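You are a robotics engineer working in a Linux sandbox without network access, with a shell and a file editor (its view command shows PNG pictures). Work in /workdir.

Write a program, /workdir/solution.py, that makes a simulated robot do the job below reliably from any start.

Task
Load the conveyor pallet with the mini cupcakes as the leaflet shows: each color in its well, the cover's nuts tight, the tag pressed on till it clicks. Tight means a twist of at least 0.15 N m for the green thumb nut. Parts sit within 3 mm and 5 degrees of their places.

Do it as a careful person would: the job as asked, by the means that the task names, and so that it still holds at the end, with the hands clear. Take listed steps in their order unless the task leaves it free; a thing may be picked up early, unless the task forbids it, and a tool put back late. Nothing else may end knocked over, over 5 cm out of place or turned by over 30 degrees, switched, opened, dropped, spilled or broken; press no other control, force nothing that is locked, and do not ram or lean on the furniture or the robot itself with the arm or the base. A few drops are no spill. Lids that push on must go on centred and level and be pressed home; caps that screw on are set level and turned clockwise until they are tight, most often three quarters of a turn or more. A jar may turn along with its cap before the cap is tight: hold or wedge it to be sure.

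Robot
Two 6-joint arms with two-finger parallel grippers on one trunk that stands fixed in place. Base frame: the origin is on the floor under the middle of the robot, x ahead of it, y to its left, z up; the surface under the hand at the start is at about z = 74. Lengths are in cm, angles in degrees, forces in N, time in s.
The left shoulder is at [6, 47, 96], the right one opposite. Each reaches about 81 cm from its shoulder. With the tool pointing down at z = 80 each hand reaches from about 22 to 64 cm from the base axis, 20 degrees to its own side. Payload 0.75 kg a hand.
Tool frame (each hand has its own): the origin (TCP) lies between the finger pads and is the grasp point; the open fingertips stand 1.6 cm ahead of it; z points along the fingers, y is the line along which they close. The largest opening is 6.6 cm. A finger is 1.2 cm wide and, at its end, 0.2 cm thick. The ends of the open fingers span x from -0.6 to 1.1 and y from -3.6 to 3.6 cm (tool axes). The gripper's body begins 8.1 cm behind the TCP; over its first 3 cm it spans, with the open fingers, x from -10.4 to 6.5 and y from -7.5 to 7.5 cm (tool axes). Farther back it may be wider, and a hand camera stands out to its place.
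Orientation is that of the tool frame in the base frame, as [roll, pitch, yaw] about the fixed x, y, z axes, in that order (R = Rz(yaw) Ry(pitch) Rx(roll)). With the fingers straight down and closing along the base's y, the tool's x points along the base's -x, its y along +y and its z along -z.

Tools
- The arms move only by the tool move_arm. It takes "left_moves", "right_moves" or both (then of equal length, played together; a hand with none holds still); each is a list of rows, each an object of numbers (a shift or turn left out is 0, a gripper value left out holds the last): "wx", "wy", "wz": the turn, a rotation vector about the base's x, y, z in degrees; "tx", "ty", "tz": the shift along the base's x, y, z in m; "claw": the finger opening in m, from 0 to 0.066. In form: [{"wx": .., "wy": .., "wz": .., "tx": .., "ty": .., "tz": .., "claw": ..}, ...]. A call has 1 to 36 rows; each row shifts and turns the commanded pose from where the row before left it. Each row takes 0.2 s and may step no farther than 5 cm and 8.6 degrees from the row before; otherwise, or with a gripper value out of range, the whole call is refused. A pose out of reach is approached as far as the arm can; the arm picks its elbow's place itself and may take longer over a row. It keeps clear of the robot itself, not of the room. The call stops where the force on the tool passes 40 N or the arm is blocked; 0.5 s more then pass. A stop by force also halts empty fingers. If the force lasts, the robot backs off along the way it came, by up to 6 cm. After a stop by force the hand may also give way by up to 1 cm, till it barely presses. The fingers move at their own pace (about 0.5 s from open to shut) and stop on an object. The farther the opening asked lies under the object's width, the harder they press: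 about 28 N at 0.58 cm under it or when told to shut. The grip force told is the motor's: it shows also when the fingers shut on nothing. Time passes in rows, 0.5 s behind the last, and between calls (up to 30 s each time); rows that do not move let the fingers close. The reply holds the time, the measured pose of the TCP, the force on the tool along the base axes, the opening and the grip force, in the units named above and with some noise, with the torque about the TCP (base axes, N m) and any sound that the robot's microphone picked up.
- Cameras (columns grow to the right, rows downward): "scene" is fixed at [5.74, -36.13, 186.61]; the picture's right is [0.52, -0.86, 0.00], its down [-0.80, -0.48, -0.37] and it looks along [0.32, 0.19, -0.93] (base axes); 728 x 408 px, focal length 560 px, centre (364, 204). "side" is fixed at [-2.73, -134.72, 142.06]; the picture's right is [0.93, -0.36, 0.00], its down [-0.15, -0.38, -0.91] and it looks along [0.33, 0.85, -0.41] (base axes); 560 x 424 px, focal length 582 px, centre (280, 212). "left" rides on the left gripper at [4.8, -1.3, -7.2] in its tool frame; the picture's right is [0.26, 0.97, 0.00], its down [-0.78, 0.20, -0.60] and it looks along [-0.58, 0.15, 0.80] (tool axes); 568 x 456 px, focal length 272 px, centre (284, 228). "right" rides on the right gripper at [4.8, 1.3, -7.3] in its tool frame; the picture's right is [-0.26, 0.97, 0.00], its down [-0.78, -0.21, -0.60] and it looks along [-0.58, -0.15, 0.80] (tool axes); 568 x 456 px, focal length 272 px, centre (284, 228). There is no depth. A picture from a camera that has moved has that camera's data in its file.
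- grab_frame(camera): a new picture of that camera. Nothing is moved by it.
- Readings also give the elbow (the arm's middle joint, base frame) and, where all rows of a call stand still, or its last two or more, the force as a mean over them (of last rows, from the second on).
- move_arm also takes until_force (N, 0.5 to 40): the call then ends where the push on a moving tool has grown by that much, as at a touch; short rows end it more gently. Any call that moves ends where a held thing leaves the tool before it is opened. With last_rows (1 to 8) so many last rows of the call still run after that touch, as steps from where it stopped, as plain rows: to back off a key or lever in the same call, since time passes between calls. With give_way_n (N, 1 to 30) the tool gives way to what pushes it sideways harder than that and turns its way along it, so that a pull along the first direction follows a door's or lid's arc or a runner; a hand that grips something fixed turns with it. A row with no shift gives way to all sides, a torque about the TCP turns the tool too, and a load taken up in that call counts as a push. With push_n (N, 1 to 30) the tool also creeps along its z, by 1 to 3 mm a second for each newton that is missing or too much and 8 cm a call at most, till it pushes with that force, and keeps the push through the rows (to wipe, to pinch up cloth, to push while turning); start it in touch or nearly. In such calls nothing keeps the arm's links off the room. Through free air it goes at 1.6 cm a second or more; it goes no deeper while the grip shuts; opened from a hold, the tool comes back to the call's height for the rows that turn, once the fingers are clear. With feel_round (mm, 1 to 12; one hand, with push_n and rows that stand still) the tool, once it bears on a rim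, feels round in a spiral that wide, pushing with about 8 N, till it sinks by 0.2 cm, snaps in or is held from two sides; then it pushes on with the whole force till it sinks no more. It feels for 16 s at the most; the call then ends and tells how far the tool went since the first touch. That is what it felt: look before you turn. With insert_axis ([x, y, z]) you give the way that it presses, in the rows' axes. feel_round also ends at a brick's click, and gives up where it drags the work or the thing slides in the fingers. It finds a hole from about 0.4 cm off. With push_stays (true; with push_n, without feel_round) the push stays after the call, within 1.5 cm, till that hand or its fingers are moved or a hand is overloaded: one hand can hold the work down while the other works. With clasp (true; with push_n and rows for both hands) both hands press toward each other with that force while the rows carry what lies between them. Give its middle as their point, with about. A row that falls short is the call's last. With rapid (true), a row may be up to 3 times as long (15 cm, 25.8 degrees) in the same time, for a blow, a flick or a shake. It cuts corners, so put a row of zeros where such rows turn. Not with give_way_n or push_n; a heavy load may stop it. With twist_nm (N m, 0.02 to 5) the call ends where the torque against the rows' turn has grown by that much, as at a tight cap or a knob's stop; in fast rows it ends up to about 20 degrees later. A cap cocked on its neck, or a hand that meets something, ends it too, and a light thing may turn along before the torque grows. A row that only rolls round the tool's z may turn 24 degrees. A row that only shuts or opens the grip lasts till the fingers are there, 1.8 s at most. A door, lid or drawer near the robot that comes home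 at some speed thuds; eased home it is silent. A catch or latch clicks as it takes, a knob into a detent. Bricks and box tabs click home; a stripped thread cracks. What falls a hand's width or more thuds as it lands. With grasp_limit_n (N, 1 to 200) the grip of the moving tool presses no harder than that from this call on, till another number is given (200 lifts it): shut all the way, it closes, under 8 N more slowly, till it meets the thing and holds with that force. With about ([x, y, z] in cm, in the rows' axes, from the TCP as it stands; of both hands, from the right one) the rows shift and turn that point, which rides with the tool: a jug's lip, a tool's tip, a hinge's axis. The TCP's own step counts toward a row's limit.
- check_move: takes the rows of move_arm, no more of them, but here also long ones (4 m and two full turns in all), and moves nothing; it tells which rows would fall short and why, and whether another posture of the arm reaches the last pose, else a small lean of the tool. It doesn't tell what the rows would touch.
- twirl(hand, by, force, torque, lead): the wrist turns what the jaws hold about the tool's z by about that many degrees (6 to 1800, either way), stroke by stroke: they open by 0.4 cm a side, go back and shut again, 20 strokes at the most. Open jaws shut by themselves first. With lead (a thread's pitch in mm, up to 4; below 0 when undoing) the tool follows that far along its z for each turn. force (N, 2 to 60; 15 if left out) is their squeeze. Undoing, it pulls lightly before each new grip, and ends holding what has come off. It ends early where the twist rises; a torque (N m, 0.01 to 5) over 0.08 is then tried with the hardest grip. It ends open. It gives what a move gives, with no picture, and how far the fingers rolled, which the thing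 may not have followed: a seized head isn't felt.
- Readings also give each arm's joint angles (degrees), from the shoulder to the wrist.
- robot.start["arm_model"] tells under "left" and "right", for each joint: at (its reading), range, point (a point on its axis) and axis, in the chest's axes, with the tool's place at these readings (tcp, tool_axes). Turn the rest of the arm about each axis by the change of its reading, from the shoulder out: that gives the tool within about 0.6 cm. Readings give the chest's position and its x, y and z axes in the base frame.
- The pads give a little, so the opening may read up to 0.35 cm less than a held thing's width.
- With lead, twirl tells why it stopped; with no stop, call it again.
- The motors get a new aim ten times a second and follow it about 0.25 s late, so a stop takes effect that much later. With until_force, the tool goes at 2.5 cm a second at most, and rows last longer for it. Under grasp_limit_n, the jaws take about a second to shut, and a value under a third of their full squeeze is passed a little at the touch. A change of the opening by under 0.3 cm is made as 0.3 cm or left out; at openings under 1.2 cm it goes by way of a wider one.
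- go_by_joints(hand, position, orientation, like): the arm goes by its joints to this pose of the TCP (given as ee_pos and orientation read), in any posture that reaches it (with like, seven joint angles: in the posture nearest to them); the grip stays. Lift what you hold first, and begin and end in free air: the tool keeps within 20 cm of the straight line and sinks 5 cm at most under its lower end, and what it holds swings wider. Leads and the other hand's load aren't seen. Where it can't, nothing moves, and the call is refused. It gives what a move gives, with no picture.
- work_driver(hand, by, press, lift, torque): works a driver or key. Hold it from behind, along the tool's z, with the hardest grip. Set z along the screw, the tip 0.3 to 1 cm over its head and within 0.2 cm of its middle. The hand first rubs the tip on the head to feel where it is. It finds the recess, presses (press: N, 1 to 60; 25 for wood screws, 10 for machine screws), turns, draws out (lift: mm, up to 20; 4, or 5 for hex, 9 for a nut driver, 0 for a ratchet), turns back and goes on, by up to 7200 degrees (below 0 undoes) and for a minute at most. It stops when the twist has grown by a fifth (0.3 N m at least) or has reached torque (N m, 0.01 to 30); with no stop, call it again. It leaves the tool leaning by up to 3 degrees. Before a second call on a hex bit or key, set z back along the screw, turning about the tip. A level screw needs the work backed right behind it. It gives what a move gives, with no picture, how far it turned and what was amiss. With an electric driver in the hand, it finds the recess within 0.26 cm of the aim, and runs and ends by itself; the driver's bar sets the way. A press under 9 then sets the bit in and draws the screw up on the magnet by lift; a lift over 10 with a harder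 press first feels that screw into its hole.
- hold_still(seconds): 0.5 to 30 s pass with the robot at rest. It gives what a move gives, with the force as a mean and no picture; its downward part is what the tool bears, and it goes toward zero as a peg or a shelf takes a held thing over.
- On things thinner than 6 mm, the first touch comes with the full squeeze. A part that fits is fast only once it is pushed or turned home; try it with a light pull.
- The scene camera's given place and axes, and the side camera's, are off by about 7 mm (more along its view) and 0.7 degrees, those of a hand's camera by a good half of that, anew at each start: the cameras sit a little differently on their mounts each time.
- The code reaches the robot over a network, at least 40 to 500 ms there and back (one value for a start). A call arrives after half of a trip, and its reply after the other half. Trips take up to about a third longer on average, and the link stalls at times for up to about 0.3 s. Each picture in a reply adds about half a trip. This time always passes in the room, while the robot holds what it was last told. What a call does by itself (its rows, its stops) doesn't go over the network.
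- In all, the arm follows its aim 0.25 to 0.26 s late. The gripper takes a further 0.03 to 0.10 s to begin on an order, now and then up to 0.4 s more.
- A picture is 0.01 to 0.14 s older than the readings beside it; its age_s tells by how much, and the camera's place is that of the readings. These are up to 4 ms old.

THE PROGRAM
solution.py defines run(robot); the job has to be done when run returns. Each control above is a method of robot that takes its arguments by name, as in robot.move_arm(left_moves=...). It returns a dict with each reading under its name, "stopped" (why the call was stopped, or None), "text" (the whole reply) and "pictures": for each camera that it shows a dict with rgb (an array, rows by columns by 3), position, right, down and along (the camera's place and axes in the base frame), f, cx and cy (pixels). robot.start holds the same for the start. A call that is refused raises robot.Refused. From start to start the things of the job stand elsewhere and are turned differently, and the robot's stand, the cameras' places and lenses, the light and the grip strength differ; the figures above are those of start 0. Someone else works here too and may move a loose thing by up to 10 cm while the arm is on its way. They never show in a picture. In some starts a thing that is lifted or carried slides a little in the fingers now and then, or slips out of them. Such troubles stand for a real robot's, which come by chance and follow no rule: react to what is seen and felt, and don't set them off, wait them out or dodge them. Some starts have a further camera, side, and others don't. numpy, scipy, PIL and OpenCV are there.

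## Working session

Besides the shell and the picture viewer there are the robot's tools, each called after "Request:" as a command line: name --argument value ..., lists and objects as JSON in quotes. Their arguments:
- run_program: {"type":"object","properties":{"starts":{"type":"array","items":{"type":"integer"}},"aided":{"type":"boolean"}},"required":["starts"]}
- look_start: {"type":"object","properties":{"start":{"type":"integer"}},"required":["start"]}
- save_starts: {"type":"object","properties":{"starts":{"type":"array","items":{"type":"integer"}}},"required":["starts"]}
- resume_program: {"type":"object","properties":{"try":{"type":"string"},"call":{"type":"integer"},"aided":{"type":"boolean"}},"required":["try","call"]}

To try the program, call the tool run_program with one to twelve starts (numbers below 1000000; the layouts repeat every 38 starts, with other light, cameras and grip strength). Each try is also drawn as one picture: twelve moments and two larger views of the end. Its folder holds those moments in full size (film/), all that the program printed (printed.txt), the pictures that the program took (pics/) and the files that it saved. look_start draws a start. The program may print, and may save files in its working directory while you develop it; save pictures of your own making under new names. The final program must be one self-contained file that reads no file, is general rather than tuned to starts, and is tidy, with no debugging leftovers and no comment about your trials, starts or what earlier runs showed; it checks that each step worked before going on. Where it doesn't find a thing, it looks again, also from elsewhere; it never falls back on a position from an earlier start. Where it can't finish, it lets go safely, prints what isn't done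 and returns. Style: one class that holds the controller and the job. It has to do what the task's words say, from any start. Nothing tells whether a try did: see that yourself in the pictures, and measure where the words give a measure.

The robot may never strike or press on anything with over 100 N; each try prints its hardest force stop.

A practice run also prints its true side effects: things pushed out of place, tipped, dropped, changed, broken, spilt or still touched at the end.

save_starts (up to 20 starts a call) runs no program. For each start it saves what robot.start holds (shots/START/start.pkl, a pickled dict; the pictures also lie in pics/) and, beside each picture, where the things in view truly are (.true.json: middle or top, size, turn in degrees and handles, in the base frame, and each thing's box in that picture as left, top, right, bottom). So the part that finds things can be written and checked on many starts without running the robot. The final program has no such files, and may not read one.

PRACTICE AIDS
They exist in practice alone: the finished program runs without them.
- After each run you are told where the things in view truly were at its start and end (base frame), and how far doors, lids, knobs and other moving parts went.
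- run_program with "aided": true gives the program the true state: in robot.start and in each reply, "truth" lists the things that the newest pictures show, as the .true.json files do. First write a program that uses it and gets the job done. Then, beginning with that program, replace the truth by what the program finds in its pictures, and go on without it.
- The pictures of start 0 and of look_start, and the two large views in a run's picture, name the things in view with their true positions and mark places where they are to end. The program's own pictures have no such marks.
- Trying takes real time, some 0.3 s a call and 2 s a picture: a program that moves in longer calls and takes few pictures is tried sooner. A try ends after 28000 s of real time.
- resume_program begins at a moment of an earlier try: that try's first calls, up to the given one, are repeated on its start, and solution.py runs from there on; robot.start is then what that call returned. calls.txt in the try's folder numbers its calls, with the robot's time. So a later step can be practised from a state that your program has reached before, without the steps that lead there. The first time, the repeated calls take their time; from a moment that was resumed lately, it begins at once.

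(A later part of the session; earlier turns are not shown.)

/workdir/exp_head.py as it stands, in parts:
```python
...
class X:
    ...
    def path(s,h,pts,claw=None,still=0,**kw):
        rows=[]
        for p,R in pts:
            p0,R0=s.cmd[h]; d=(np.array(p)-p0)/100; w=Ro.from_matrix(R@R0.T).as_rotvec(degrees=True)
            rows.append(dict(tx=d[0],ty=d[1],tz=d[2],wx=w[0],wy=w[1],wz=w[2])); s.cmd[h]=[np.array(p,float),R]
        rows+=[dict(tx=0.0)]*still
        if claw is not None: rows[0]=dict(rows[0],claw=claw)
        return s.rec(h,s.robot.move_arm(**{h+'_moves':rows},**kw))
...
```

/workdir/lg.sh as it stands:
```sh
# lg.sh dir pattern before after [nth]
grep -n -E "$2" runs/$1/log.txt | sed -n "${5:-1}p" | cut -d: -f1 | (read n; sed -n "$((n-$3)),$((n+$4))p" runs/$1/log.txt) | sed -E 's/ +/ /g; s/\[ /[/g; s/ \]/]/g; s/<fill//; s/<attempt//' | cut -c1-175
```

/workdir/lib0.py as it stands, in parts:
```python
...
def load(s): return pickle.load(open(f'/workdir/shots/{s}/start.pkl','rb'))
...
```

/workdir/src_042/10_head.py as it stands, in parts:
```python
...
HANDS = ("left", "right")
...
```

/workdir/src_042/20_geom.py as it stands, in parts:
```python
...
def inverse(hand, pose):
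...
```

```bash
cd /workdir && cat src/60_skills* src/70_job* src/90_run*
```

```text
    # ------------------------------------------------------------ taking and setting down

    def guide_to(self, thing):
        """What shows a hand above the thing where it is: the clear cover doesn't show against the pallet."""
        return self.pallet if thing is self.cover and self.over_pallet(thing, self.pose(thing)) else thing

    def reach_for(self, hand, thing, hold, opening):
        """Brings the open fingers round a thing, looking on the way."""
        self.grip(hand, opening)
        self.travel(hand, backed(self.pose(thing) @ hold, 9))
        for back in (4.5, 0):
            self.expect(hand, self.guide_to(thing))
            self.move(hand, backed(self.pose(thing) @ hold, back), step=1.5)
        self.expect(hand, self.guide_to(thing))
        self.settle(hand, self.pose(thing) @ hold, 0.1)

    def holds(self, hand, kind):
        return abs(self.opening(hand) - GRIPS[kind].width) < 0.4 and self.reply[hand + "_grasp_force"] > 1

    def close_on(self, hand, kind):
        self.grip(hand, 0, grasp_limit_n=GRIPS[kind].squeeze)
        if not self.holds(hand, kind):
            raise RuntimeError(f"the {hand} hand has no hold of the {kind}")

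    def take(self, part, hand, hold):
        part.tried.append(yaw_of(self.pose(part) @ hold) + np.pi)
        self.park(OTHER[hand])
        self.reach_for(hand, part, hold, GRIPS[part.kind].opening)
        self.close_on(hand, part.kind)
        self.taken_from, self.hold = (part.parent, self.relation(part, part.parent)[0]), hold
        self.attach(part, hand, np.r_[0.15, 0.15, 0.05, rad([1.2, 1.2, 2])])
        self.move(hand, raised(self.pose(hand), 3), step=1.0)
        if self.guide_to(part) is part:
            self.watch(hand)
        if self.relation(part, hand)[0][2, 3] > inv(hold)[2, 3] + 0.6:
            raise RuntimeError(f"the {name_of(part)} has slid down in the fingers")

    def check_hold(self, hand):
        part = self.held_by(hand)
        if not self.holds(hand, part.kind):
            raise RuntimeError(f"the {name_of(part)} has left the fingers")
        self.loosen(part, np.r_[0.03, 0.03, 0.03, rad([0.3, 0.3, 0.3])])
        return part

    def watch(self, hand, *marks):
        """Checks how the held part lies in the fingers. Tells whether the picture shows one of the marks, too."""
        part = self.check_hold(hand)
        *shown, held = self.look(hand, *marks, part)
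        if held is False:
            raise RuntimeError(f"the {name_of(part)} has shifted in the fingers")
        return any(shown)

    def marks(self):
        """What shows where the pallet is."""
        return [self.pallet] + [self.nest] * (self.nest.done and not self.cover.done)

    def tool_for(self, hand, parent, place, height=0.0):
        """The tool's pose at which the held part is so high over a place, given in the parent's axes."""
        part = self.held_by(hand)
        held = self.relation(part, hand)[0]
        if part.colour:                     # the tilt of a small part shows too badly to be made up for
            held[:3, :3] = self.hold[:3, :3].T
        if part.kind == "cupcake":          # the fingers centre it, and from so near it looks a little farther off
            held[:3, 3] = held[:3, 3] * (1, 0, 1) + (0.11, 0, -0.08)
        return self.pose(parent) @ raised(place, height) @ inv(held)

    def height_of(self, hand):
        """Looks how high the held part is over its seat."""
        part = self.held_by(hand)
        self.watch(hand, self.pallet)
        return self.relation(part, self.pallet)[0][2, 3] - SEAT[part.kind]

    def hover(self, hand, parent, place, high, low):
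        """Carries the held part over the place, and brings it down by sight to just above it."""
        marks = self.marks() if parent else []
        self.travel(hand, self.tool_for(hand, parent, place, high))
        if not self.watch(hand, *marks) and marks:
            raise RuntimeError("the pallet isn't where it should be")
        self.move(hand, self.tool_for(hand, parent, place, low), step=1.2)
        self.watch(hand, *marks)
        self.settle(hand, self.tool_for(hand, parent, place, low), 0.07)

    def lower(self, hand, parent, place, height):
        self.move(hand, self.tool_for(hand, parent, place, height), step=0.5, free=False)

    def drift(self, part, place):
        """How far sideways the part is from a place on the pallet."""
        return (self.relation(part, self.pallet)[0] - place)[:3, 3] * (1, 1, 0)

    def wiggle_on(self, hand, place, top, sunk, height, twist=0.0, deepest=0.65):
        """Lowers the held part in a small spiral till it has sunk so far over the studs, whose tops are so high over
        its place. height(hand) looks how high the part is. What the hand drifts as it presses is allowed for in the
        next try."""
        part, aim = self.held_by(hand), place
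        spiral = [upright((radius * np.cos(k * np.pi / 4), radius * np.sin(k * np.pi / 4), top - 0.2 - 0.021 * k),
                          twist * radius * np.sin(k * np.pi / 2.7))
                  for k in range(21) for radius in [0.16 * min(1, k / 6, (21 - k) / 4)]] + [frame(UP * (top - deepest))]
        for _ in range(3):
            self.settle(hand, self.tool_for(hand, self.pallet, place, top + 0.35), 0.07, 4)
            height(hand)
            self.move(hand, *(self.tool_for(hand, self.pallet, aim @ step) for step in spiral), step=0.5, free=False)
            depth = top - height(hand)
            drift = self.drift(part, place)
            if depth > sunk + 0.5 * max(0, norm(drift) - 0.15):
                return
            aim = frame(-np.clip(0.6 * drift, -0.15, 0.15)) @ aim
        raise RuntimeError(f"the {name_of(part)} doesn't go on")

    def let_go(self, hand, parent, place, spread):
        part = self.held_by(hand)
        self.grip(hand, GRIPS[part.kind].opening)
        self.attach(part, parent, spread, place)

    def rise(self, hand, by=5.0):
        self.move(hand, raised(self.pose(hand), by), step=1.5)

    def off_seat(self, part):
        return norm((self.pose(part) - self.seat_of(part))[:3, 3])

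    def check_seat(self, hand, part, within):
        if not self.look(hand, *self.marks(), part)[-1] or self.off_seat(part) > within:
            raise RuntimeError(f"the {name_of(part)} doesn't sit in its place")

    def centre(self, hand, goal):
        """Lifts the hand a little and lowers it again, till it comes to rest right over the goal."""
        aim = goal
        for _ in range(5):
            drift = (self.pose(hand) - goal)[:3, 3] * (1, 1, 0)
            if norm(drift) < 0.08:
                break
            aim = frame(-0.25 * drift) @ aim
            self.move(hand, raised(aim, 0.6), aim, step=0.5, free=False)

    def set_down(self, hand, parent, place):
        part = self.held_by(hand)
        self.hover(hand, parent, place, 5.0 if parent else 3.0, 1.7)
        self.lower(hand, parent, place, 0.0)
        if parent:
            self.centre(hand, self.tool_for(hand, parent, place))
        self.let_go(hand, parent, place, np.r_[0.25, 0.25, 0.15 if parent else 0.02, rad([1.5, 1.5, 1.5])])
        self.rise(hand)
        self.expect(hand, part)

    # ------------------------------------------------------------ making room

    def seat_of(self, part, shift=(0, 0, 0)):
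        return frame(shift) @ self.pose(self.pallet) @ part.seat.pose

    def over_seat(self, part):
        return part.parent is self.pallet and norm((self.pose(part) - self.seat_of(part))[:2, 3]) < 0.4

    def loose_parts(self):
        return [part for part in self.load if part.parent is None]

    def pair_up(self, shift=(0, 0, 0)):
        """Gives each of two like parts the seat that suits it better."""
        for pair in combinations(self.loose_parts(), 2):
            if pair[0].colour and pair[0].colour == pair[1].colour:
                kept, swapped = (sum(effort(part.kind, self.pose(part), self.seat_of(owner, shift))
                                     for part, owner in zip(pair, owners)) for owners in (pair, pair[::-1]))
                if swapped < kept - 0.1:
                    pair[0].seat, pair[1].seat = pair[1].seat, pair[0].seat

    def put_aside(self, part, shift=(0, 0, 0), in_the_way=lambda kind, pose: False):
        """Moves a small part to a free spot from which its seat is easy to reach. Tells whether it could."""
        start, obstacles, radius = self.pose(part), self.obstacles(part), SOLIDS[part.kind][0][2]
        xs, ys = (np.arange(low + radius, high - radius, 1.5) for low, high in zip(*self.table))
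        places = np.array([(x, y, TABLE) for x in xs for y in ys])
        room = np.min([sweep_gap(self.pose(self.pallet), shift, places), norm(places - start[:3, 3], axis=1)] + [
            distance_to(SOLIDS[kind], apply(inv(pose), places + UP)) for kind, pose in obstacles], 0) - radius
        seat, tried = self.seat_of(part, shift), []

        def cost(place, gap):
            spot = upright(place)
            return (lean_cost(least_lean(start, spot)) + 2 * effort(part.kind, spot, seat)
                    + 0.15 * max(0, 5.5 - gap) ** 2 + 0.02 * norm(place - start[:3, 3])
                    + 0.2 * max(0, away(nearest_hand(spot), spot) - 54))

        for place, _ in sorted(zip(places[room > 2.4], room[room > 2.4]), key=lambda spot: cost(*spot)):
            untried = len(tried) < 20 and all(norm(place - old) > 4 for old in tried)
            if untried and not in_the_way(part.kind, upright(place)):
                tried.append(place)
                plan = plan_carry(part.kind, start, upright(place), obstacles, tried=part.tried)
                if plan:
                    self.take(part, plan.hand, plan.hold)
                    self.set_down(plan.hand, None, upright(place) @ plan.turn)
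                    part.tried.clear()
                    return True
        return False

    def fetch(self, part):
        """Takes the part so that it can be seated; gives the hand and the part's place on the pallet."""
        for _ in range(3):
            plan = plan_carry(part.kind, self.pose(part), self.seat_of(part), self.obstacles(part),
                              seating=True, tried=part.tried)
            if plan:
                self.take(part, plan.hand, plan.hold)
                return plan.hand, part.seat.pose @ plan.turn
            if not part.colour and not plan_carry(part.kind, self.pose(part), self.seat_of(part), [], seating=True):
                self.workplace = None
                break
            nearest = sorted((other for other in self.loose_parts() if other.colour),
                             key=lambda other: norm((self.pose(other) - self.pose(part))[:3, 3]))
            if not any(self.put_aside(other) for other in nearest[:3]):
                break
        raise RuntimeError(f"no hand can bring the {name_of(part)} to its place")

    def stud_reach(self, shift=(0, 0, 0)):
        seats = [self.seat_of(part, shift) for part in self.load if part.kind == "nut"]
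        return max(away(nearest_hand(seat), seat) for seat in seats)

    def plan_slide(self):
        """How far to slide the pallet, so that upright hands reach its studs and all seats are easy to reach,
        how each hand holds its stud on the way (not at all if it may stay), and whether that place suits all parts."""
        pallet, loose = self.pose(self.pallet), self.loose_parts()
        starts = [self.pose(part) for part in loose]
        outlines = [apply(start, footprint(part.kind)) for part, start in zip(loose, starts)]
        large = self.obstacles(*(thing for thing in self.things if thing.parent or thing.colour), self.pallet)
        walls = np.vstack([np.zeros((1, 3))] + [apply(pose, footprint(kind)) for kind, pose in large])
        costs = {}
        for shift in ((x, y, 0) for x in np.arange(-21, 7, 1.5) for y in np.arange(-24, 25, 1.5)):
            slides, strip = any(shift), apply(pallet, footprint("pallet"))[:, 0].min() + shift[0] - self.table[0][0]
            if slides and (sweep_gap(pallet, shift, walls).min() < 1.5 or strip < 5.3):
                continue
            self.pair_up(shift)
            short = max(0, self.stud_reach(shift) - (55.8 if slides else 57.3))
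            costs[shift] = slides + 0.05 * norm(shift) + 20 * (short > 0) + short + sum(
                effort(part.kind, start, self.seat_of(part, shift)) * (0.5 if part.colour else 1.2)
                + slides * (sweep_gap(pallet, shift, outline).min() < 1.5)
                for part, start, outline in zip(loose, starts, outlines))
        boxed_in = [(part.kind, start) for part, start in zip(loose, starts)
                    if part.colour and not plan_carry(part.kind, start, start, large)]
        choices = []
        for shift in sorted(costs, key=costs.get):
            holds = self.stud_holds(shift, large) if any(shift) else {}
            if holds is not None:
                plans = [plan_carry(part.kind, start, self.seat_of(part, shift), [], seating=True)
                         for part, start in zip(loose, starts) if not part.colour]
                plans += [plan_carry(kind, start, start, self.once_loaded(shift)) for kind, start in boxed_in]
                choices.append((costs[shift] + 15 * plans.count(None), shift, holds, all(plans)))
                if all(plans) or len(choices) > 30:
                    break
        _, shift, holds, suits = min(choices)
        self.pair_up(shift)
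        return np.array(shift), holds, suits

    def stud_holds(self, shift, obstacles):
        """Each hand's pose in the pallet's axes as it holds the stud on its side for a slide, or None."""
        pallet, holds = self.pose(self.pallet), {}
        studs = sorted((frame((x, y, 0)) for x, y in STUDS), key=lambda stud: -(pallet @ stud)[1, 3])
        for hand, stud in zip(HANDS, studs):
            plan = plan_carry("stud", pallet @ stud, frame(shift) @ pallet @ stud, obstacles, hands=[hand])
            if plan is None:
                return None
            holds[hand] = stud @ plan.hold
        return holds

    def once_loaded(self, shift):
        """The large obstacles, as they will be when the pallet has slid and its cover is on."""
        return ([(part.kind, self.seat_of(part, shift)) for part in (self.nest, self.cover)]
                + [("pallet", frame(shift) @ self.pose(self.pallet))] + self.obstacles(self.pallet, *self.load))

    def slide_paths(self, shift, starts):
        count = int(norm(shift) / 0.7) + 3
        return {hand: [frame(shift * part) @ start for part in (1 - np.cos(np.linspace(0, np.pi, count))) / 2]
                for hand, start in starts.items()}

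    def slide(self, shift, holds):
        """Draws the pallet over the table, each hand by one of its studs."""
        self.park(*HANDS)
        for hand, hold in holds.items():
            self.reach_for(hand, self.pallet, hold, GRIPS["stud"].opening)
        for hand in HANDS:
            self.close_on(hand, "stud")
        before = np.mean([self.pose(hand)[:3, 3] for hand in HANDS], 0)
< truncated lines 277-278 >
...elf.pose(hand) for hand in HANDS}))
        finally:
            went = (np.mean([self.pose(hand)[:3, 3] for hand in HANDS], 0) - before) * (1, 1, 0)
            self.attach(self.pallet, None, np.r_[0.4, 0.4, 0.01, rad([0.1, 0.1, 2])],
                        frame(went) @ self.pose(self.pallet))
        self.follow({hand: [self.pose(hand)] for hand in HANDS})
        for hand in HANDS:
            self.grip(hand, GRIPS["stud"].opening)
        for hand in HANDS:
            self.rise(hand, 8)
            self.expect(hand, self.pallet)

    def clear_up(self, shift, holds):
        """Puts aside the small parts that are in the way of the slide, or that the loaded pallet would cut off."""
        pallet = self.pose(self.pallet)
        hands = sum(self.slide_paths(shift, {hand: pallet @ hold for hand, hold in holds.items()}).values(), [])
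        loaded = self.once_loaded(shift)

        def blocks(kind, pose):
            return bool(holds) and (sweep_gap(pallet, shift, apply(pose, footprint(kind))).min() < 1.5
                                    or gaps(hands, hand_points(GRIPS["stud"].opening), [(kind, pose)]).min() < 0.6)

        def in_the_way(kind, pose):
            plan = not blocks(kind, pose) and plan_carry(kind, pose, pose, loaded)
            return not plan or plan.cost > 9

        for _ in self.load:
            parts = [part for part in self.loose_parts() if part.colour and in_the_way(part.kind, self.pose(part))]
            parts.sort(key=lambda part: (part.kind != "cupcake", -self.pose(part)[1, 3]))
            if not any(self.put_aside(part, shift, in_the_way) for part in parts):
                break
        for part in parts:
            if blocks(part.kind, self.pose(part)):
                raise RuntimeError(f"the {name_of(part)} is in the pallet's way")

    def make_room(self):
        for _ in range(3):
            shift, holds, suits = self.plan_slide()
            self.clear_up(shift, holds)
            if holds:
                self.slide(shift, holds)
            if not holds or suits and self.stud_reach() < 57.5:
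                break
        self.workplace = self.pose(self.pallet)

    # ------------------------------------------------------------ the leaflet's steps

    def ear_views(self, hand):
        """Takes the hand's camera to one slanting view after another of the pallet's end on its side."""
        end = min(apply(self.pose(self.pallet), [(0.75 * x, y, STUD_TOP) for x, y in STUDS]),
                  key=lambda point: norm(point - SHOULDER[hand]))
        slant = bearing(hand, end) - yaw_of(self.pose(self.pallet))
        across = [swing for swing in (0, -15, 15, -30, 30) if abs(np.sin(slant + rad(swing))) > 0.55]
        self.grip(hand, OPEN)
        return (distance for distance in (21, 25, 29) if self.aim_camera(hand, end, distance, 29, swings=across))

    def ears_off(self, plate):
        """How far the hole in each of the plate's ears is from its seat, in the pallet's axes."""
        holes = apply(self.relation(plate, self.pallet)[0], [(x, y, 0) for x, y in STUDS])
        return holes[np.argsort(-holes[:, 0])] - [(x, y, SEAT[plate.kind]) for x, y in STUDS]

    def sits(self, plate, first):
        """Looks at each of the plate's ears from its own side, and tells whether both are down over their studs."""
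        self.loosen(plate, SLACK_ASKEW)
        seen = []
        for hand in (first, OTHER[first]):
            seen.append(any(self.look(hand, *self.marks(), plate)[-1] for _ in self.ear_views(hand)))
            self.park(hand)
        return all(seen) and norm(self.ears_off(plate), axis=1).max() < 0.55

    def set_on_studs(self, plate):
        """Puts the nest or the cover over the studs, while the other hand's camera watches the far one.
        Gives the hand that watched."""
        hand, place = self.fetch(plate)
        helper, top = OTHER[hand], STUD_TOP - SEAT[plate.kind]

        def ear_height(hand):
            """How high the higher ear is over its seat; inf if that isn't seen. From right above, the clear cover
            and the nest under it can't be told apart, so only the helper looks at those."""
            self.check_hold(hand)
            own = self.look(hand, self.pallet, *[plate] * (plate is self.nest))
            *shown, seen = self.look(helper, *self.marks(), plate)
            if not any(shown + own[:1]):
                raise RuntimeError("the pallet isn't where it should be")
            return np.inf if seen is False else self.ears_off(plate)[:, 2].max()

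        self.travel(hand, self.tool_for(hand, self.pallet, place, 6.5 if plate is self.cover else 4.5))
        if not any(self.ear_views(helper)):
            helper = hand
        ear_height(hand)
        self.move(hand, self.tool_for(hand, self.pallet, place, top + 1.4), step=1.2)
        ear_height(hand)
        self.wiggle_on(hand, place, top, 0.35, ear_height, twist=rad(3), deepest=1.0)
        self.lower(hand, self.pallet, place, -0.25)
        if ear_height(hand) > 0.6 * top:
            raise RuntimeError(f"the {plate.kind} doesn't go down")
        self.lower(hand, self.pallet, place, 0.0)
        self.let_go(hand, self.pallet, place, np.r_[0.1, 0.1, 0.1, rad([0.5, 0.3, 0.4])])
        self.rise(hand, 7)
        return helper

    def fit_plate(self, plate):
        if self.over_seat(plate) and self.sits(plate, HANDS[0]):
            return
        helper = self.set_on_studs(plate)
        if not self.sits(plate, helper):
            raise RuntimeError(f"the {plate.kind} doesn't sit in its place")

    def seat_cupcake(self, cupcake):
        """Sets the cupcake in its well; and anew, aiming off, while it stands far from the middle."""
        hand, place = self.fetch(cupcake)
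        aim = place
        for last in (False, False, True):
            self.set_down(hand, self.pallet, aim)
            self.check_seat(hand, cupcake, 0.6)
            drift = self.drift(cupcake, place)
            if last or norm(drift) < OFF_CENTRE:
                break
            aim = frame(-0.6 * drift) @ aim
            self.take(cupcake, hand, self.hold)

    def roll(self, hand, degrees, count):
        """Rows that turn the tool about its own axis, clockwise as seen from behind it."""
        return [row_of(np.r_[0, 0, 0, self.arms[hand].command[:3, 2] * rad(degrees / count)])] * count + [{}]

    def turn_nut(self, hand, squeeze):
        """Four strokes, forth with the fingers shut and back with them open."""
        forth = [{"claw": 0.0}] + self.roll(hand, STROKE, 3)
        back = [{"claw": TURN_OPENING / 100}] + self.roll(hand, -STROKE, 3)
        self.play({hand: (forth + back) * 3 + forth}, grasp_limit_n=squeeze)
        self.arms[hand].command = self.arms[hand].command @ upright((0, 0, 0), rad(STROKE))

    def is_tight(self, hand):
        """A slow stroke, clear of the cover, that ends where the nut stands well more than the least twist."""
        self.grip(hand, 0, grasp_limit_n=FIRM)
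        if self.play({hand: self.roll(hand, 32, 10)}, twist_nm=TIGHT + 0.05)["stopped"]:
            return True
        self.play({hand: [{"claw": TURN_OPENING / 100}] + self.roll(hand, -32, 2)})
        return False

    def set_on_stud(self, nut):
        hand, place = self.fetch(nut)
        top = STUD_TOP - SEAT["nut"]
        self.hover(hand, self.pallet, place, 4.5, top + 0.35)
        self.wiggle_on(hand, place, top, 0.1, self.height_of)
        self.lower(hand, self.pallet, place, top - 0.3)
        self.let_go(hand, self.pallet, raised(place, top - 0.2), np.r_[0.05, 0.05, 0.15, rad([1, 1, 0])])

    def screw_on(self, nut):
        """Sets the nut on its stud and turns it, firmly once it is nearly down on the cover, till it is tight."""
        if not self.over_seat(nut):
            self.set_on_stud(nut)
        hand, inward = nearest_hand(self.seat_of(nut)), 0 if nut.seat.pose[0, 3] < 0 else np.pi
        hold = nut.seat.pose @ hold_for("nut", inward, TURN_LEAN) @ upright((0, 0, 0), rad(-STROKE / 2))
        if norm((self.pose(hand) - self.pose(nut))[:3, 3]) > 4:
            self.park(OTHER[hand])
            self.reach_for(hand, nut, inv(self.relation(nut, self.pallet)[0]) @ hold, GRIPS["nut"].opening)
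        self.loosen(self.pallet, [0.2, 0.2, 0, 0, 0, rad(0.8)])
        self.loosen(nut, [0, 0, 0.4, 0, 0, 0])
        state, doubt = self.state.copy(), self.doubt.copy()
        for _ in range(24):
            self.grip(hand, TURN_OPENING)
            state[self.pallet.at] = self.state[self.pallet.at]          # the pallet may creep under the strokes,
            self.state, self.doubt = state.copy(), doubt.copy()         # but the same view again adds no certainty
            if not self.look(hand, self.pallet, nut)[1]:
                raise RuntimeError("the nut isn't on its stud")
            self.settle(hand, self.pose(self.pallet) @ hold, 0.1)
            down = self.relation(nut, self.pallet)[0][2, 3] < SEAT["nut"] + 0.22
            if down and self.is_tight(hand):
                break
            self.turn_nut(hand, FIRM if down else GRIPS["nut"].squeeze)
        else:
            raise RuntimeError("the nut doesn't get tight")
        self.grip(hand, GRIPS["nut"].opening)
        self.rise(hand)
        self.resume_control(hand)
        self.check_seat(hand, nut, 0.35)

    def set_on_pin(self, tag):
        hand, place = self.fetch(tag)
        top = PIN_TOP - SEAT["tag"]
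        self.hover(hand, self.pallet, place, 4.5, top + 0.35)
        self.wiggle_on(hand, place, top, 0.35, self.height_of)
        self.let_go(hand, self.pallet, raised(place, 0.1), np.r_[0.1, 0.1, 0.2, rad([2, 2, 0])])
        self.rise(hand, 4)
        self.check_seat(hand, tag, 0.5)

    def press_on(self, tag):
        """Sets the tag on its pin and presses on it with the shut fingers, harder by steps, until it clicks."""
        if not self.over_seat(tag):
            self.set_on_pin(tag)
        plan = plan_carry("tag", self.seat_of(tag), self.seat_of(tag), self.obstacles(tag), seating=True)
        if plan is None:
            raise RuntimeError("no hand reaches the tag")
        hand, tips = plan.hand, inv(self.relation(tag, self.pallet)[0]) @ tag.seat.pose @ frame(turn=plan.hold[:3, :3])
        toe = 0.8 if plan.hold[2, 0] < -0.05 else 0.35          # leaning fingers touch with their corner
        self.park(OTHER[hand])
        self.clicked = False
        for aside in (0.0, -0.25, 0.25):
            self.reach_for(hand, tag, raised(tips, 2.3) @ frame((-toe - aside, 0, -TIP)), 0.0)
            self.move(hand, raised(self.pose(hand), -0.45), step=0.3, free=False)
            self.push_down(hand)
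            self.rise(hand)
            if self.clicked:
                break
        else:
            raise RuntimeError("the tag hasn't clicked")
        self.grip(hand, GRIPS["tag"].opening)
        self.check_seat(hand, tag, 0.35)

    def push_down(self, hand):
        try:
            for push in range(14, 100, 7):
                self.arms[hand].push = push
                reply = self.follow({hand: [self.pose(hand)]})
                if self.clicked or norm(reply[hand + "_ft_force"]) > 35:
                    break
        finally:
            self.arms[hand].push = 0.0

    # ------------------------------------------------------------ the job

    def get_ready(self):
        for hand in HANDS:
            if not self.arms[hand].parked:
                self.resume_control(hand)
                halfway = tool_pose([30, 30 * SIDE[hand], 102], rad(-35) * SIDE[hand])
                self.move(hand, raised(self.pose(hand), 3), halfway, PARKED[hand], step=4.0)
                self.arms[hand].parked = True
        self.survey()
        for hand in HANDS:
            self.calibrate(hand)

    def fill(self, seats):
        """Fills one more of a step's seats: the hardest to reach first, but last those that need both hands."""
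        def rank(part):
            cost = effort(part.kind, self.pose(part), self.seat_of(part))
            return part.parent is None, cost >= 5, -cost

        moved = self.workplace is None or norm((self.pose(self.pallet) - self.workplace)[:3, 3]) > 2
        if moved and self.cover.parent is None:
            self.make_room()
        self.pair_up()
        part = min((part for part in self.load if not part.done and any(part.seat is seat for seat in seats)), key=rank)
        {"nest": self.fit_plate, "cupcake": self.seat_cupcake, "cover": self.fit_plate,
         "nut": self.screw_on, "tag": self.press_on}[part.kind](part)
        part.done = True

    def lose(self, part):
        """A part that has left the fingers is sought anew; over the pallet, first right under where it was."""
        pose = self.pose(part)
        if self.over_pallet(part, pose):
            under = upright([*pose[:2, 3], TABLE + SEAT[part.kind] + 0.3], yaw_of(pose))
            self.attach(part, self.pallet, SLACK_FALLEN, inv(self.pose(self.pallet)) @ under)
        else:
            part.parent = part.base = None

    def withdraw(self):
        """Puts back what a hand still holds, and takes the hands away."""
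        for hand in sorted(HANDS, key=lambda hand: self.held_by(hand) is not None):
            part = self.held_by(hand)
            if part and not self.holds(hand, part.kind):
                self.lose(part)
                part = None
            if not self.arms[hand].parked:
                if not part:
                    self.grip(hand, min(OPEN, self.opening(hand) + 1.2))
                self.rise(hand, 4 if self.pose(hand)[2, 3] < 95 else 0)
                self.resume_control(hand)
                if part:
                    self.travel(hand, self.tool_for(hand, *self.taken_from, 2.0))
                    self.look(hand, self.guide_to(part))
                    self.lower(hand, *self.taken_from, 0.0)
                    self.let_go(hand, *self.taken_from, SLACK_RESTING)
                    self.rise(hand)
                self.park(hand)

    def attempt(self, step, *arguments):
        """Does a step; after a mishap it puts things back, looks the table over and tries again."""
        for again in range(5):
            try:
                if again and step != self.withdraw:
                    self.withdraw()
                    self.survey()
                step(*arguments)
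                return True
            except (RuntimeError, np.linalg.LinAlgError, self.robot.Refused) as mishap:
                print(f"At {self.reply['clock']:.0f} s: {mishap}")
        return False

    def work(self):
        if self.attempt(self.get_ready):
            all(self.attempt(self.fill, step) for step in STEPS for _ in step)
        if not self.attempt(self.withdraw):
            print("The hands could not be taken away.")
        left = [name_of(part) for part in self.load if not part.done]
        print("Not done: " + ", ".join(left) if left else "The pallet is loaded.")


def run(robot):
    PalletLoader(robot).work()
```

```bash
cd /workdir && cat > solution.py <<'EOF'
def run(robot):
    s=robot.start
    for k,v in s.items():
        if k not in('pictures','truth','arm_model'): print(k,':',v)
EOF
```

```text
(no output)
```

Request:
resume_program --try "045_start3048" --call 133 --aided true

```text
start 3048: the program ran to its end; ended at 222 s after 0 calls; force stops 0; side effects: none; picture: runs/046_start3048/film.png
truly, at the start (base frame, cm): conveyor pallet middle [51.0, -3.6, 75.9], turned -94.0 degrees; nest plate middle [49.4, -40.2, 75.8], turned 11.0 degrees; pink mini cupcake middle [53.5, -25.5, 76.7], turned -37.0 degrees; white mini cupcake middle [29.4, 15.7, 76.7], turned -109.0 degrees; brown mini cupcake middle [37.5, -3.7, 76.7], turned -18.0 degrees; white mini cupcake middle [31.9, -13.6, 76.7], turned -121.0 degrees; brown mini cupcake middle [37.1, 3.9, 76.7], turned -60.0 degrees; pink mini cupcake middle [36.9, -24.4, 76.7], turned 99.0 degrees; clear cover middle [45.2, 40.3, 77.9], turned 153.0 degrees; green thumb nut middle [44.7, 22.6, 74.8], turned 92.0 degrees; green thumb nut middle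 [30.8, 3.9, 74.8], turned 77.0 degrees; orange tag middle [62.0, -24.3, 74.9], turned 96.0 degrees
truly, at the end (base frame, cm): conveyor pallet middle [45.5, -3.6, 75.9], turned -94.0 degrees; nest plate middle [45.6, -3.5, 77.8], turned 86.0 degrees; pink mini cupcake middle [53.5, -25.5, 76.7], turned -37.0 degrees; white mini cupcake middle [29.4, 15.7, 76.7], turned -109.0 degrees; brown mini cupcake middle [45.2, -26.7, 76.7], turned -47.0 degrees; white mini cupcake middle [31.9, -13.6, 76.7], turned -121.0 degrees; brown mini cupcake middle [31.8, -32.6, 76.7], turned -91.0 degrees; pink mini cupcake middle [36.9, -24.4, 76.7], turned 99.0 degrees; clear cover middle [45.2, 40.3, 77.9], turned 153.0 degrees; green thumb nut middle [44.7, 22.6, 74.8], turned 92.0 degrees; green thumb nut middle [30.8, 3.9, 74.8], turned 77.0 degrees; orange tag middle [62.0, -24.3, 74.9], turned 96.0 degrees; cupcake pallet leaflet middle [76.2, -6.3, 87.3], turned -90.0 degrees
stopped : None
text : clock: 221.9
left_ee_pos: [39.8, 13.58, 86.48]
left_orientation: [-179.6, 45.1, 136.3]
left_ft_force: [-2.8, -2.6, -4.6]
left_moment: [-0.32, 0.12, 0.38]
left_grip_width: 6.6
left_grasp_force: 0.1
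left_joint angles: [44.8, 15.6, 0.0, 123.7, -174.7, 4.4, 175.5]
left_elbow: [15.79, 37.28, 123.31]
left hand out of reach, approached as far as the arm can: row 6 (row 6: joint 4, 6 at its end (1 is at the shoulder); short by 1.7 cm and 6.0 degrees)
right_ee_pos: [45.32, -2.43, 86.28]
right_orientation: [-178.2, 1.9, -97.6]
right_ft_force: [-1.3, -2.0, 0.4]
right_moment: [-0.09, 0.04, -0.01]
right_grip_width: 3.04
right_grasp_force: 0.0
right_joint angles: [48.7, 57.7, 0.0, 33.7, -0.5, 86.0, -33.7]
right_elbow: [24.8, -25.49, 107.01]
left joints allow a turn about the tool's z of: [350.0, -10.0]
chest position: [-0.01, -0.01, 95.99]
chest axes: [[1.0, 0.0, 0.0], [0.0, 1.0, 0.0], [0.0, 0.0, 1.0]]
clock : 221.9
left_ee_pos : [39.8, 13.58, 86.48]
left_orientation : [-179.6, 45.1, 136.3]
left_ft_force : [-2.8, -2.6, -4.6]
left_moment : [-0.32, 0.12, 0.38]
left_grip_width : 6.6
left_grasp_force : 0.1
left_joint angles : [44.8, 15.6, 0.0, 123.7, -174.7, 4.4, 175.5]
left_elbow : [15.79, 37.28, 123.31]
left hand out of reach, approached as far as the arm can : row 6 (row 6: joint 4, 6 at its end (1 is at the shoulder); short by 1.7 cm and 6.0 degrees)
right_ee_pos : [45.32, -2.43, 86.28]
right_orientation : [-178.2, 1.9, -97.6]
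right_ft_force : [-1.3, -2.0, 0.4]
right_moment : [-0.09, 0.04, -0.01]
right_grip_width : 3.04
right_grasp_force : 0.0
right_joint angles : [48.7, 57.7, 0.0, 33.7, -0.5, 86.0, -33.7]
right_elbow : [24.8, -25.49, 107.01]
left joints allow a turn about the tool's z of : [350.0, -10.0]
chest position : [-0.01, -0.01, 95.99]
chest axes : [[1.0, 0.0, 0.0], [0.0, 1.0, 0.0], [0.0, 0.0, 1.0]]
```

```bash
cd /workdir && cat src/*.py > /tmp/cur.py && cat > w1.py <<'EOF'
import sys,pickle,glob,numpy as np
sys.path.insert(0,'/tmp')
from cur import *
np.set_printoptions(suppress=True,precision=1,linewidth=200)
L=pickle.load(open('runs/045_start3048/log.pkl','rb'))
for e in L:
    if e['n'] in(39,40,47,48): 
        print(e['n'],e['tag'],e['cam'],e['tools']['left'][:3,3],np.degrees(inverse('left',e['tools']['left'])))
# all logged runs: min joint5 at pictures
rows=[]
for f in sorted(glob.glob('runs/0[34]*_start*/log.pkl')):
    try: L=pickle.load(open(f,'rb'))
    except Exception: continue
    for e in L:
        if e['cam'] in HANDS:
            j=np.degrees(inverse(e['cam'],e['tools'][e['cam']]))
            rows.append((j[4],j[3],j[5],f.split('/')[1],e['tag'].split('<')[0],e['cam']))
rows.sort()
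seen=set()
print(len(rows))
for r in rows:
    k=(r[3],r[4],r[5])
    if k in seen: continue
    seen.add(k)
    print('%.0f %.0f %.0f'%r[:3],*r[3:])
    if len(seen)>45: break
EOF
python w1.py; bash lg.sh 045_start3048 'aim_camera<.* left' 0 0 1;grep -E "aim_camera" runs/045_start3048/log.txt | cut -c1-140
```

```text
39 ear_height<set_on_studs<fit_plate left [35.8  9.4 86. ] [ -66.5   23.1  117.6   90.4   38.3 -127. ]
40 ear_height<set_on_studs<fit_plate right [35.8  9.4 86. ] [ -66.5   23.1  117.5   90.4   38.3 -127. ]
47 ear_height<set_on_studs<fit_plate left [35.9  9.4 86. ] [ -66.5   23.1  117.4   90.5   38.3 -127.1]
48 sits<sits<fit_plate left [39.9 13.1 86.8] [ -45.2   15.5  123.8  175.5    6.  -174. ]
12979
4 77 -157 045_start3048 reach_for left
6 176 -174 045_start3048 sits left
12 15 -30 031_start46 reach_for right
12 16 -26 034_start29 reach_for right
12 -3 4 035_start46 reach_for right
12 17 -28 040_start2119 reach_for right
12 -0 -0 036_start65 ear_height right
12 30 -44 036_start56 reach_for right
12 -2 2 045_start3047 calibrate right
12 -57 82 034_start46 reach_for right
12 72 -100 030_start35 reach_for right
12 -0 0 036_start47 ear_height left
13 -9 16 044_start3037 reach_for right
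13 55 -79 045_start3029 reach_for right
13 0 1 045_start3044 calibrate left
13 0 -1 035_start47 reach_for right
13 -4 3 031_start31 reach_for right
13 5 -10 044_start3031 reach_for right
13 5 -10 045_start3031 reach_for right
13 3 -4 031_start42 calibrate left
13 -2 2 041_start2203 calibrate right
13 -0 1 044_start3044 calibrate left
13 -3 4 041_start2211 calibrate right
13 49 -72 036_start53 reach_for right
13 52 -67 030_start16 watch left
13 28 -47 036_start50 reach_for right
13 1 -3 034_start47 reach_for right
13 0 0 030_start20 calibrate right
13 -37 62 044_start3039 reach_for right
13 2 -3 031_start47 reach_for right
13 0 -0 045_start3040 calibrate right
13 2 -3 045_start3045 calibrate right
13 -3 3 040_start2107 ear_height left
13 -42 61 036_start62 reach_for right
13 -2 2 040_start2125 reach_for right
13 1 -2 036_start47 reach_for right
14 -1 2 045_start3038 calibrate left
14 -3 4 045_start3031 calibrate right
14 -1 2 044_start3038 calibrate left
14 3 -4 030_start5 ear_height right
14 3 -4 030_start5 check_seat right
14 -0 -0 044_start3040 calibrate right
14 1 -1 040_start2119 calibrate right
14 0 -0 031_start48 calibrate right
14 -0 -0 034_start48 calibrate right
14 -2 2 040_start2107 sits left
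t18 travel<aim_camera<calibrate left [43.76 10.3 99.66] err [0.01 -0.05 -0.13] [0.1 -0.1 -0.2] F [-6.1, 6.5, -3.6] w 6.6 
t18 travel<aim_camera<calibrate left [43.76 10.3  99.66] err [ 0.01 -0.05 -0.13] [ 0.1 -0.1 -0.2] F [-6.1, 6.5, -3.6] w 6.6 
t22 travel<aim_camera<calibrate left [48.44  7.44 93.71] err [-0.02 -0.16 -0.16] [-0.2 -0.  -0. ] F [-8.8, 7.3, -3.2] w 6.6 
t27 travel<aim_camera<calibrate left [47.94  6.03 93.8 ] err [-0.12  0.17  0.31] [0.2 0.1 0.2] F [6.0, -6.9, 0.4] w 6.6 
t31 travel<aim_camera<calibrate left [42.31 12.03 90.21] err [-0.09  0.02 -0.08] [ 0.1  0.2 -0.1] F [0.5, 0.3, -1.0] w 6.6 
t33 travel<aim_camera<calibrate left [49.13  5.97 89.01] err [-0.1   0.05 -0.13] [ 0.1 -0.   0.1] F [1.2, -2.0, 0.4] w 6.6 
t42 travel<aim_camera<calibrate right [ 40.59 -17.35  99.62] err [-0.12  0.06 -0.1 ] [-0.1  0.1  0.1] F [3.3, 3.1, 1.3] w 6.6 
t46 travel<aim_camera<calibrate right [ 44.82 -13.3   93.82] err [ 0.   -0.07 -0.11] [-0.2  0.   0. ] F [-1.4, -0.7, -0.9] w 6.6 
t52 travel<aim_camera<calibrate right [ 45.6  -15.35  93.68] err [-0.05 -0.05  0.1 ] [0.1 0.  0.1] F [1.4, 2.3, -0.9] w 6.6 
t55 travel<aim_camera<calibrate right [ 38.85 -19.24  90.04] err [-0.19  0.19 -0.01] [0.2 0.3 0.2] F [3.4, 1.3, -0.6] w 6.6 
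t58 travel<aim_camera<calibrate right [ 49.03 -11.18  89.19] err [-0.1   0.16 -0.35] [ 0.1  0.  -0.4] F [-7.4, -7.3, -1.5] w 6.6 
t198 travel<aim_camera<set_on_studs left [35.92  9.32 86.06] err [ 0.11 -0.13  0.07] [-0.1 -0.3  0.2] F [-1.2, 1.1, 1.0] w 6.6 
t222 travel<aim_camera<sits left [41.38 14.26 87.37] err [1.53 1.18 0.53] [  0.5   2.2 -14.5] F [-4.1, -2.1, -5.4] w 6.6 
t228 travel<aim_camera<sits right [ 39.39 -17.87  89.31] err [-0.32 -0.12 -0.1 ] [-0.2  0.1  0.2] F [0.2, 0.3, 1.2] w 6.6 
t388 travel<aim_camera<survey left [28.17 16.86 98.89] err [-45.51   9.33   4.13] [ 61.9  35.2 -67.5] F [-13.2, 11.9, 12.0] w 6.6 
t390 travel<aim_camera<survey left [46.26 11.74 98.89] err [-27.63   4.11   2.08] [ 58.6  41.7 -57.6] F [-7.0, 8.4, 12.5] w 6.6 
t391 travel<aim_camera<survey left [45.27 33.29 98.89] err [-28.6   25.67   2.18] [ 48.   50.8 -38.3] F [-8.9, 9.6, 13.1] w 6.6 
t392 travel<aim_camera<survey left [28.19 40.76 98.89] err [-45.71  33.14   2.46] [ 45.9  52.4 -34.4] F [-5.2, 5.9, 10.4] w 6.6 
t393 travel<aim_camera<survey left [41.41 -0.19 95.29] err [-32.51  -7.78  -0.55] [ 64.6  36.9 -68.4] F [-3.6, 3.5, 8.5] w 6.6 
t398 travel<aim_camera<survey right [ 28.02 -17.16  98.87] err [-0.07  0.09 -0.02] [-0.   0.1  0.1] F [-0.9, -2.2, -0.9] w 5.82 
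t401 travel<aim_camera<survey right [ 46.05 -12.    98.87] err [ 0.05  0.12 -0.37] [-0.2 -0.  -0. ] F [-8.5, -7.4, -2.2] w 5.82 
t404 travel<aim_camera<survey right [ 44.98 -33.45  98.87] err [-0.19 -0.09  0.11] [-0.  -0.   0.1] F [0.2, 0.1, -1.2] w 5.82 
t406 travel<aim_camera<survey right [ 27.89 -40.9   98.87] err [-0.21  0.02 -0.11] [ 0.1 -0.  -0. ] F [-0.5, -0.1, -0.6] w 5.82 
t410 travel<aim_camera<survey right [41.95 -6.06 95.58] err [ 0.2  -0.04  0.02] [-0.2 -0.1 -0. ] F [-0.8, -0.1, -0.7] w 5.82 
t426 travel<aim_camera<survey left [28.17 16.86 98.89] err [-46.04   8.44   0.63] [ 72.   21.7 -81.3] F [-5.7, 8.9, 4.3] w 6.6 
t428 travel<aim_camera<survey left [46.26 11.74 98.89] err [-28.     3.33  -0.56] [ 69.   28.9 -70.7] F [-0.2, 1.3, 4.0] w 6.6 
t428 travel<aim_camera<survey left [45.27 33.29 98.89] err [-28.97  24.88   0.08] [ 59.5  39.7 -52.1] F [-4.6, 7.7, 5.3] w 6.6 
t430 travel<aim_camera<survey left [28.19 40.76 98.89] err [-46.06  32.34   0.05] [ 57.6  41.8 -48.2] F [-4.3, 5.7, 5.3] w 6.6 
t430 travel<aim_camera<survey left [41.4  -0.18 95.29] err [-33.02  -8.79  -3.85] [ 74.4  23.2 -82.5] F [-1.5, 2.9, 5.6] w 6.6 
t436 travel<aim_camera<survey right [ 28.02 -17.16  98.87] err [ 0.06 -0.07  0.11] [-0.1 -0.2  0. ] F [-0.4, -0.2, -0.8] w 5.82 
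t438 travel<aim_camera<survey right [ 46.05 -12.    98.87] err [-0.04  0.28 -0.2 ] [ 0.1  0.2 -0.1] F [0.2, -0.3, -0.4] w 5.82 
t441 travel<aim_camera<survey right [ 44.98 -33.45  98.87] err [-0.15  0.21  0.16] [ 0.2 -0.2 -0. ] F [0.3, -1.1, -2.1] w 5.82 
t444 travel<aim_camera<survey right [ 27.89 -40.9   98.87] err [-0.13 -0.11 -0.12] [-0.  -0.  -0.1] F [-0.2, 1.2, -0.4] w 5.82 
t448 travel<aim_camera<survey right [41.95 -6.05 95.58] err [ 0.12 -0.06 -0.16] [-0.2  0.4 -0.1] F [-1.3, -1.5, 0.1] w 5.82 
t466 travel<aim_camera<survey left [28.17 16.86 98.89] err [-45.58   9.49  -2.27] [ 81.    9.6 -87.8] F [-2.8, 6.5, 3.0] w 6.6 
t467 travel<aim_camera<survey left [46.26 11.74 98.89] err [-27.47   4.4   -2.23] [ 77.5  17.6 -77.9] F [-4.3, 6.1, 2.6] w 6.6 
t468 travel<aim_camera<survey left [45.27 33.29 98.89] err [-28.48  25.9   -2.25] [ 69.9  31.  -59.5] F [-4.5, 6.0, 3.0] w 6.6 
t469 travel<aim_camera<survey left [28.19 40.76 98.89] err [-45.53  33.42  -2.26] [ 68.1  33.5 -55.7] F [-3.5, 6.0, 2.0] w 6.6 
t471 travel<aim_camera<survey left [41.4  -0.18 95.28] err [-32.47  -7.5   -4.55] [ 80.8  10.6 -89.3] F [1.3, -2.2, -3.1] w 6.6 
t476 travel<aim_camera<survey right [ 28.02 -17.15  98.87] err [0.04 0.12 0.11] [ 0.1 -0.  -0.1] F [-0.8, -2.0, -0.9] w 5.82 
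t478 travel<aim_camera<survey right [ 46.05 -12.    98.87] err [-0.06  0.11  0.03] [-0.  -0.1 -0.1] F [3.7, 2.8, 1.1] w 5.82 
t481 travel<aim_camera<survey right [ 44.98 -33.45  98.87] err [-0.24  0.05  0.08] [ 0.  -0.3  0.3] F [3.0, 0.3, 0.0] w 5.82 
t484 travel<aim_camera<survey right [ 27.89 -40.9   98.87] err [-0.18 -0.05 -0.19] [-0.2 -0.1 -0.3] F [0.9, 0.1, 0.5] w 5.82 
t487 travel<aim_camera<survey right [41.94 -6.05 95.58] err [ 0.08 -0.12 -0.23] [-0.2  0.4  0. ] F [1.1, 0.8, -1.1] w 5.82 
```

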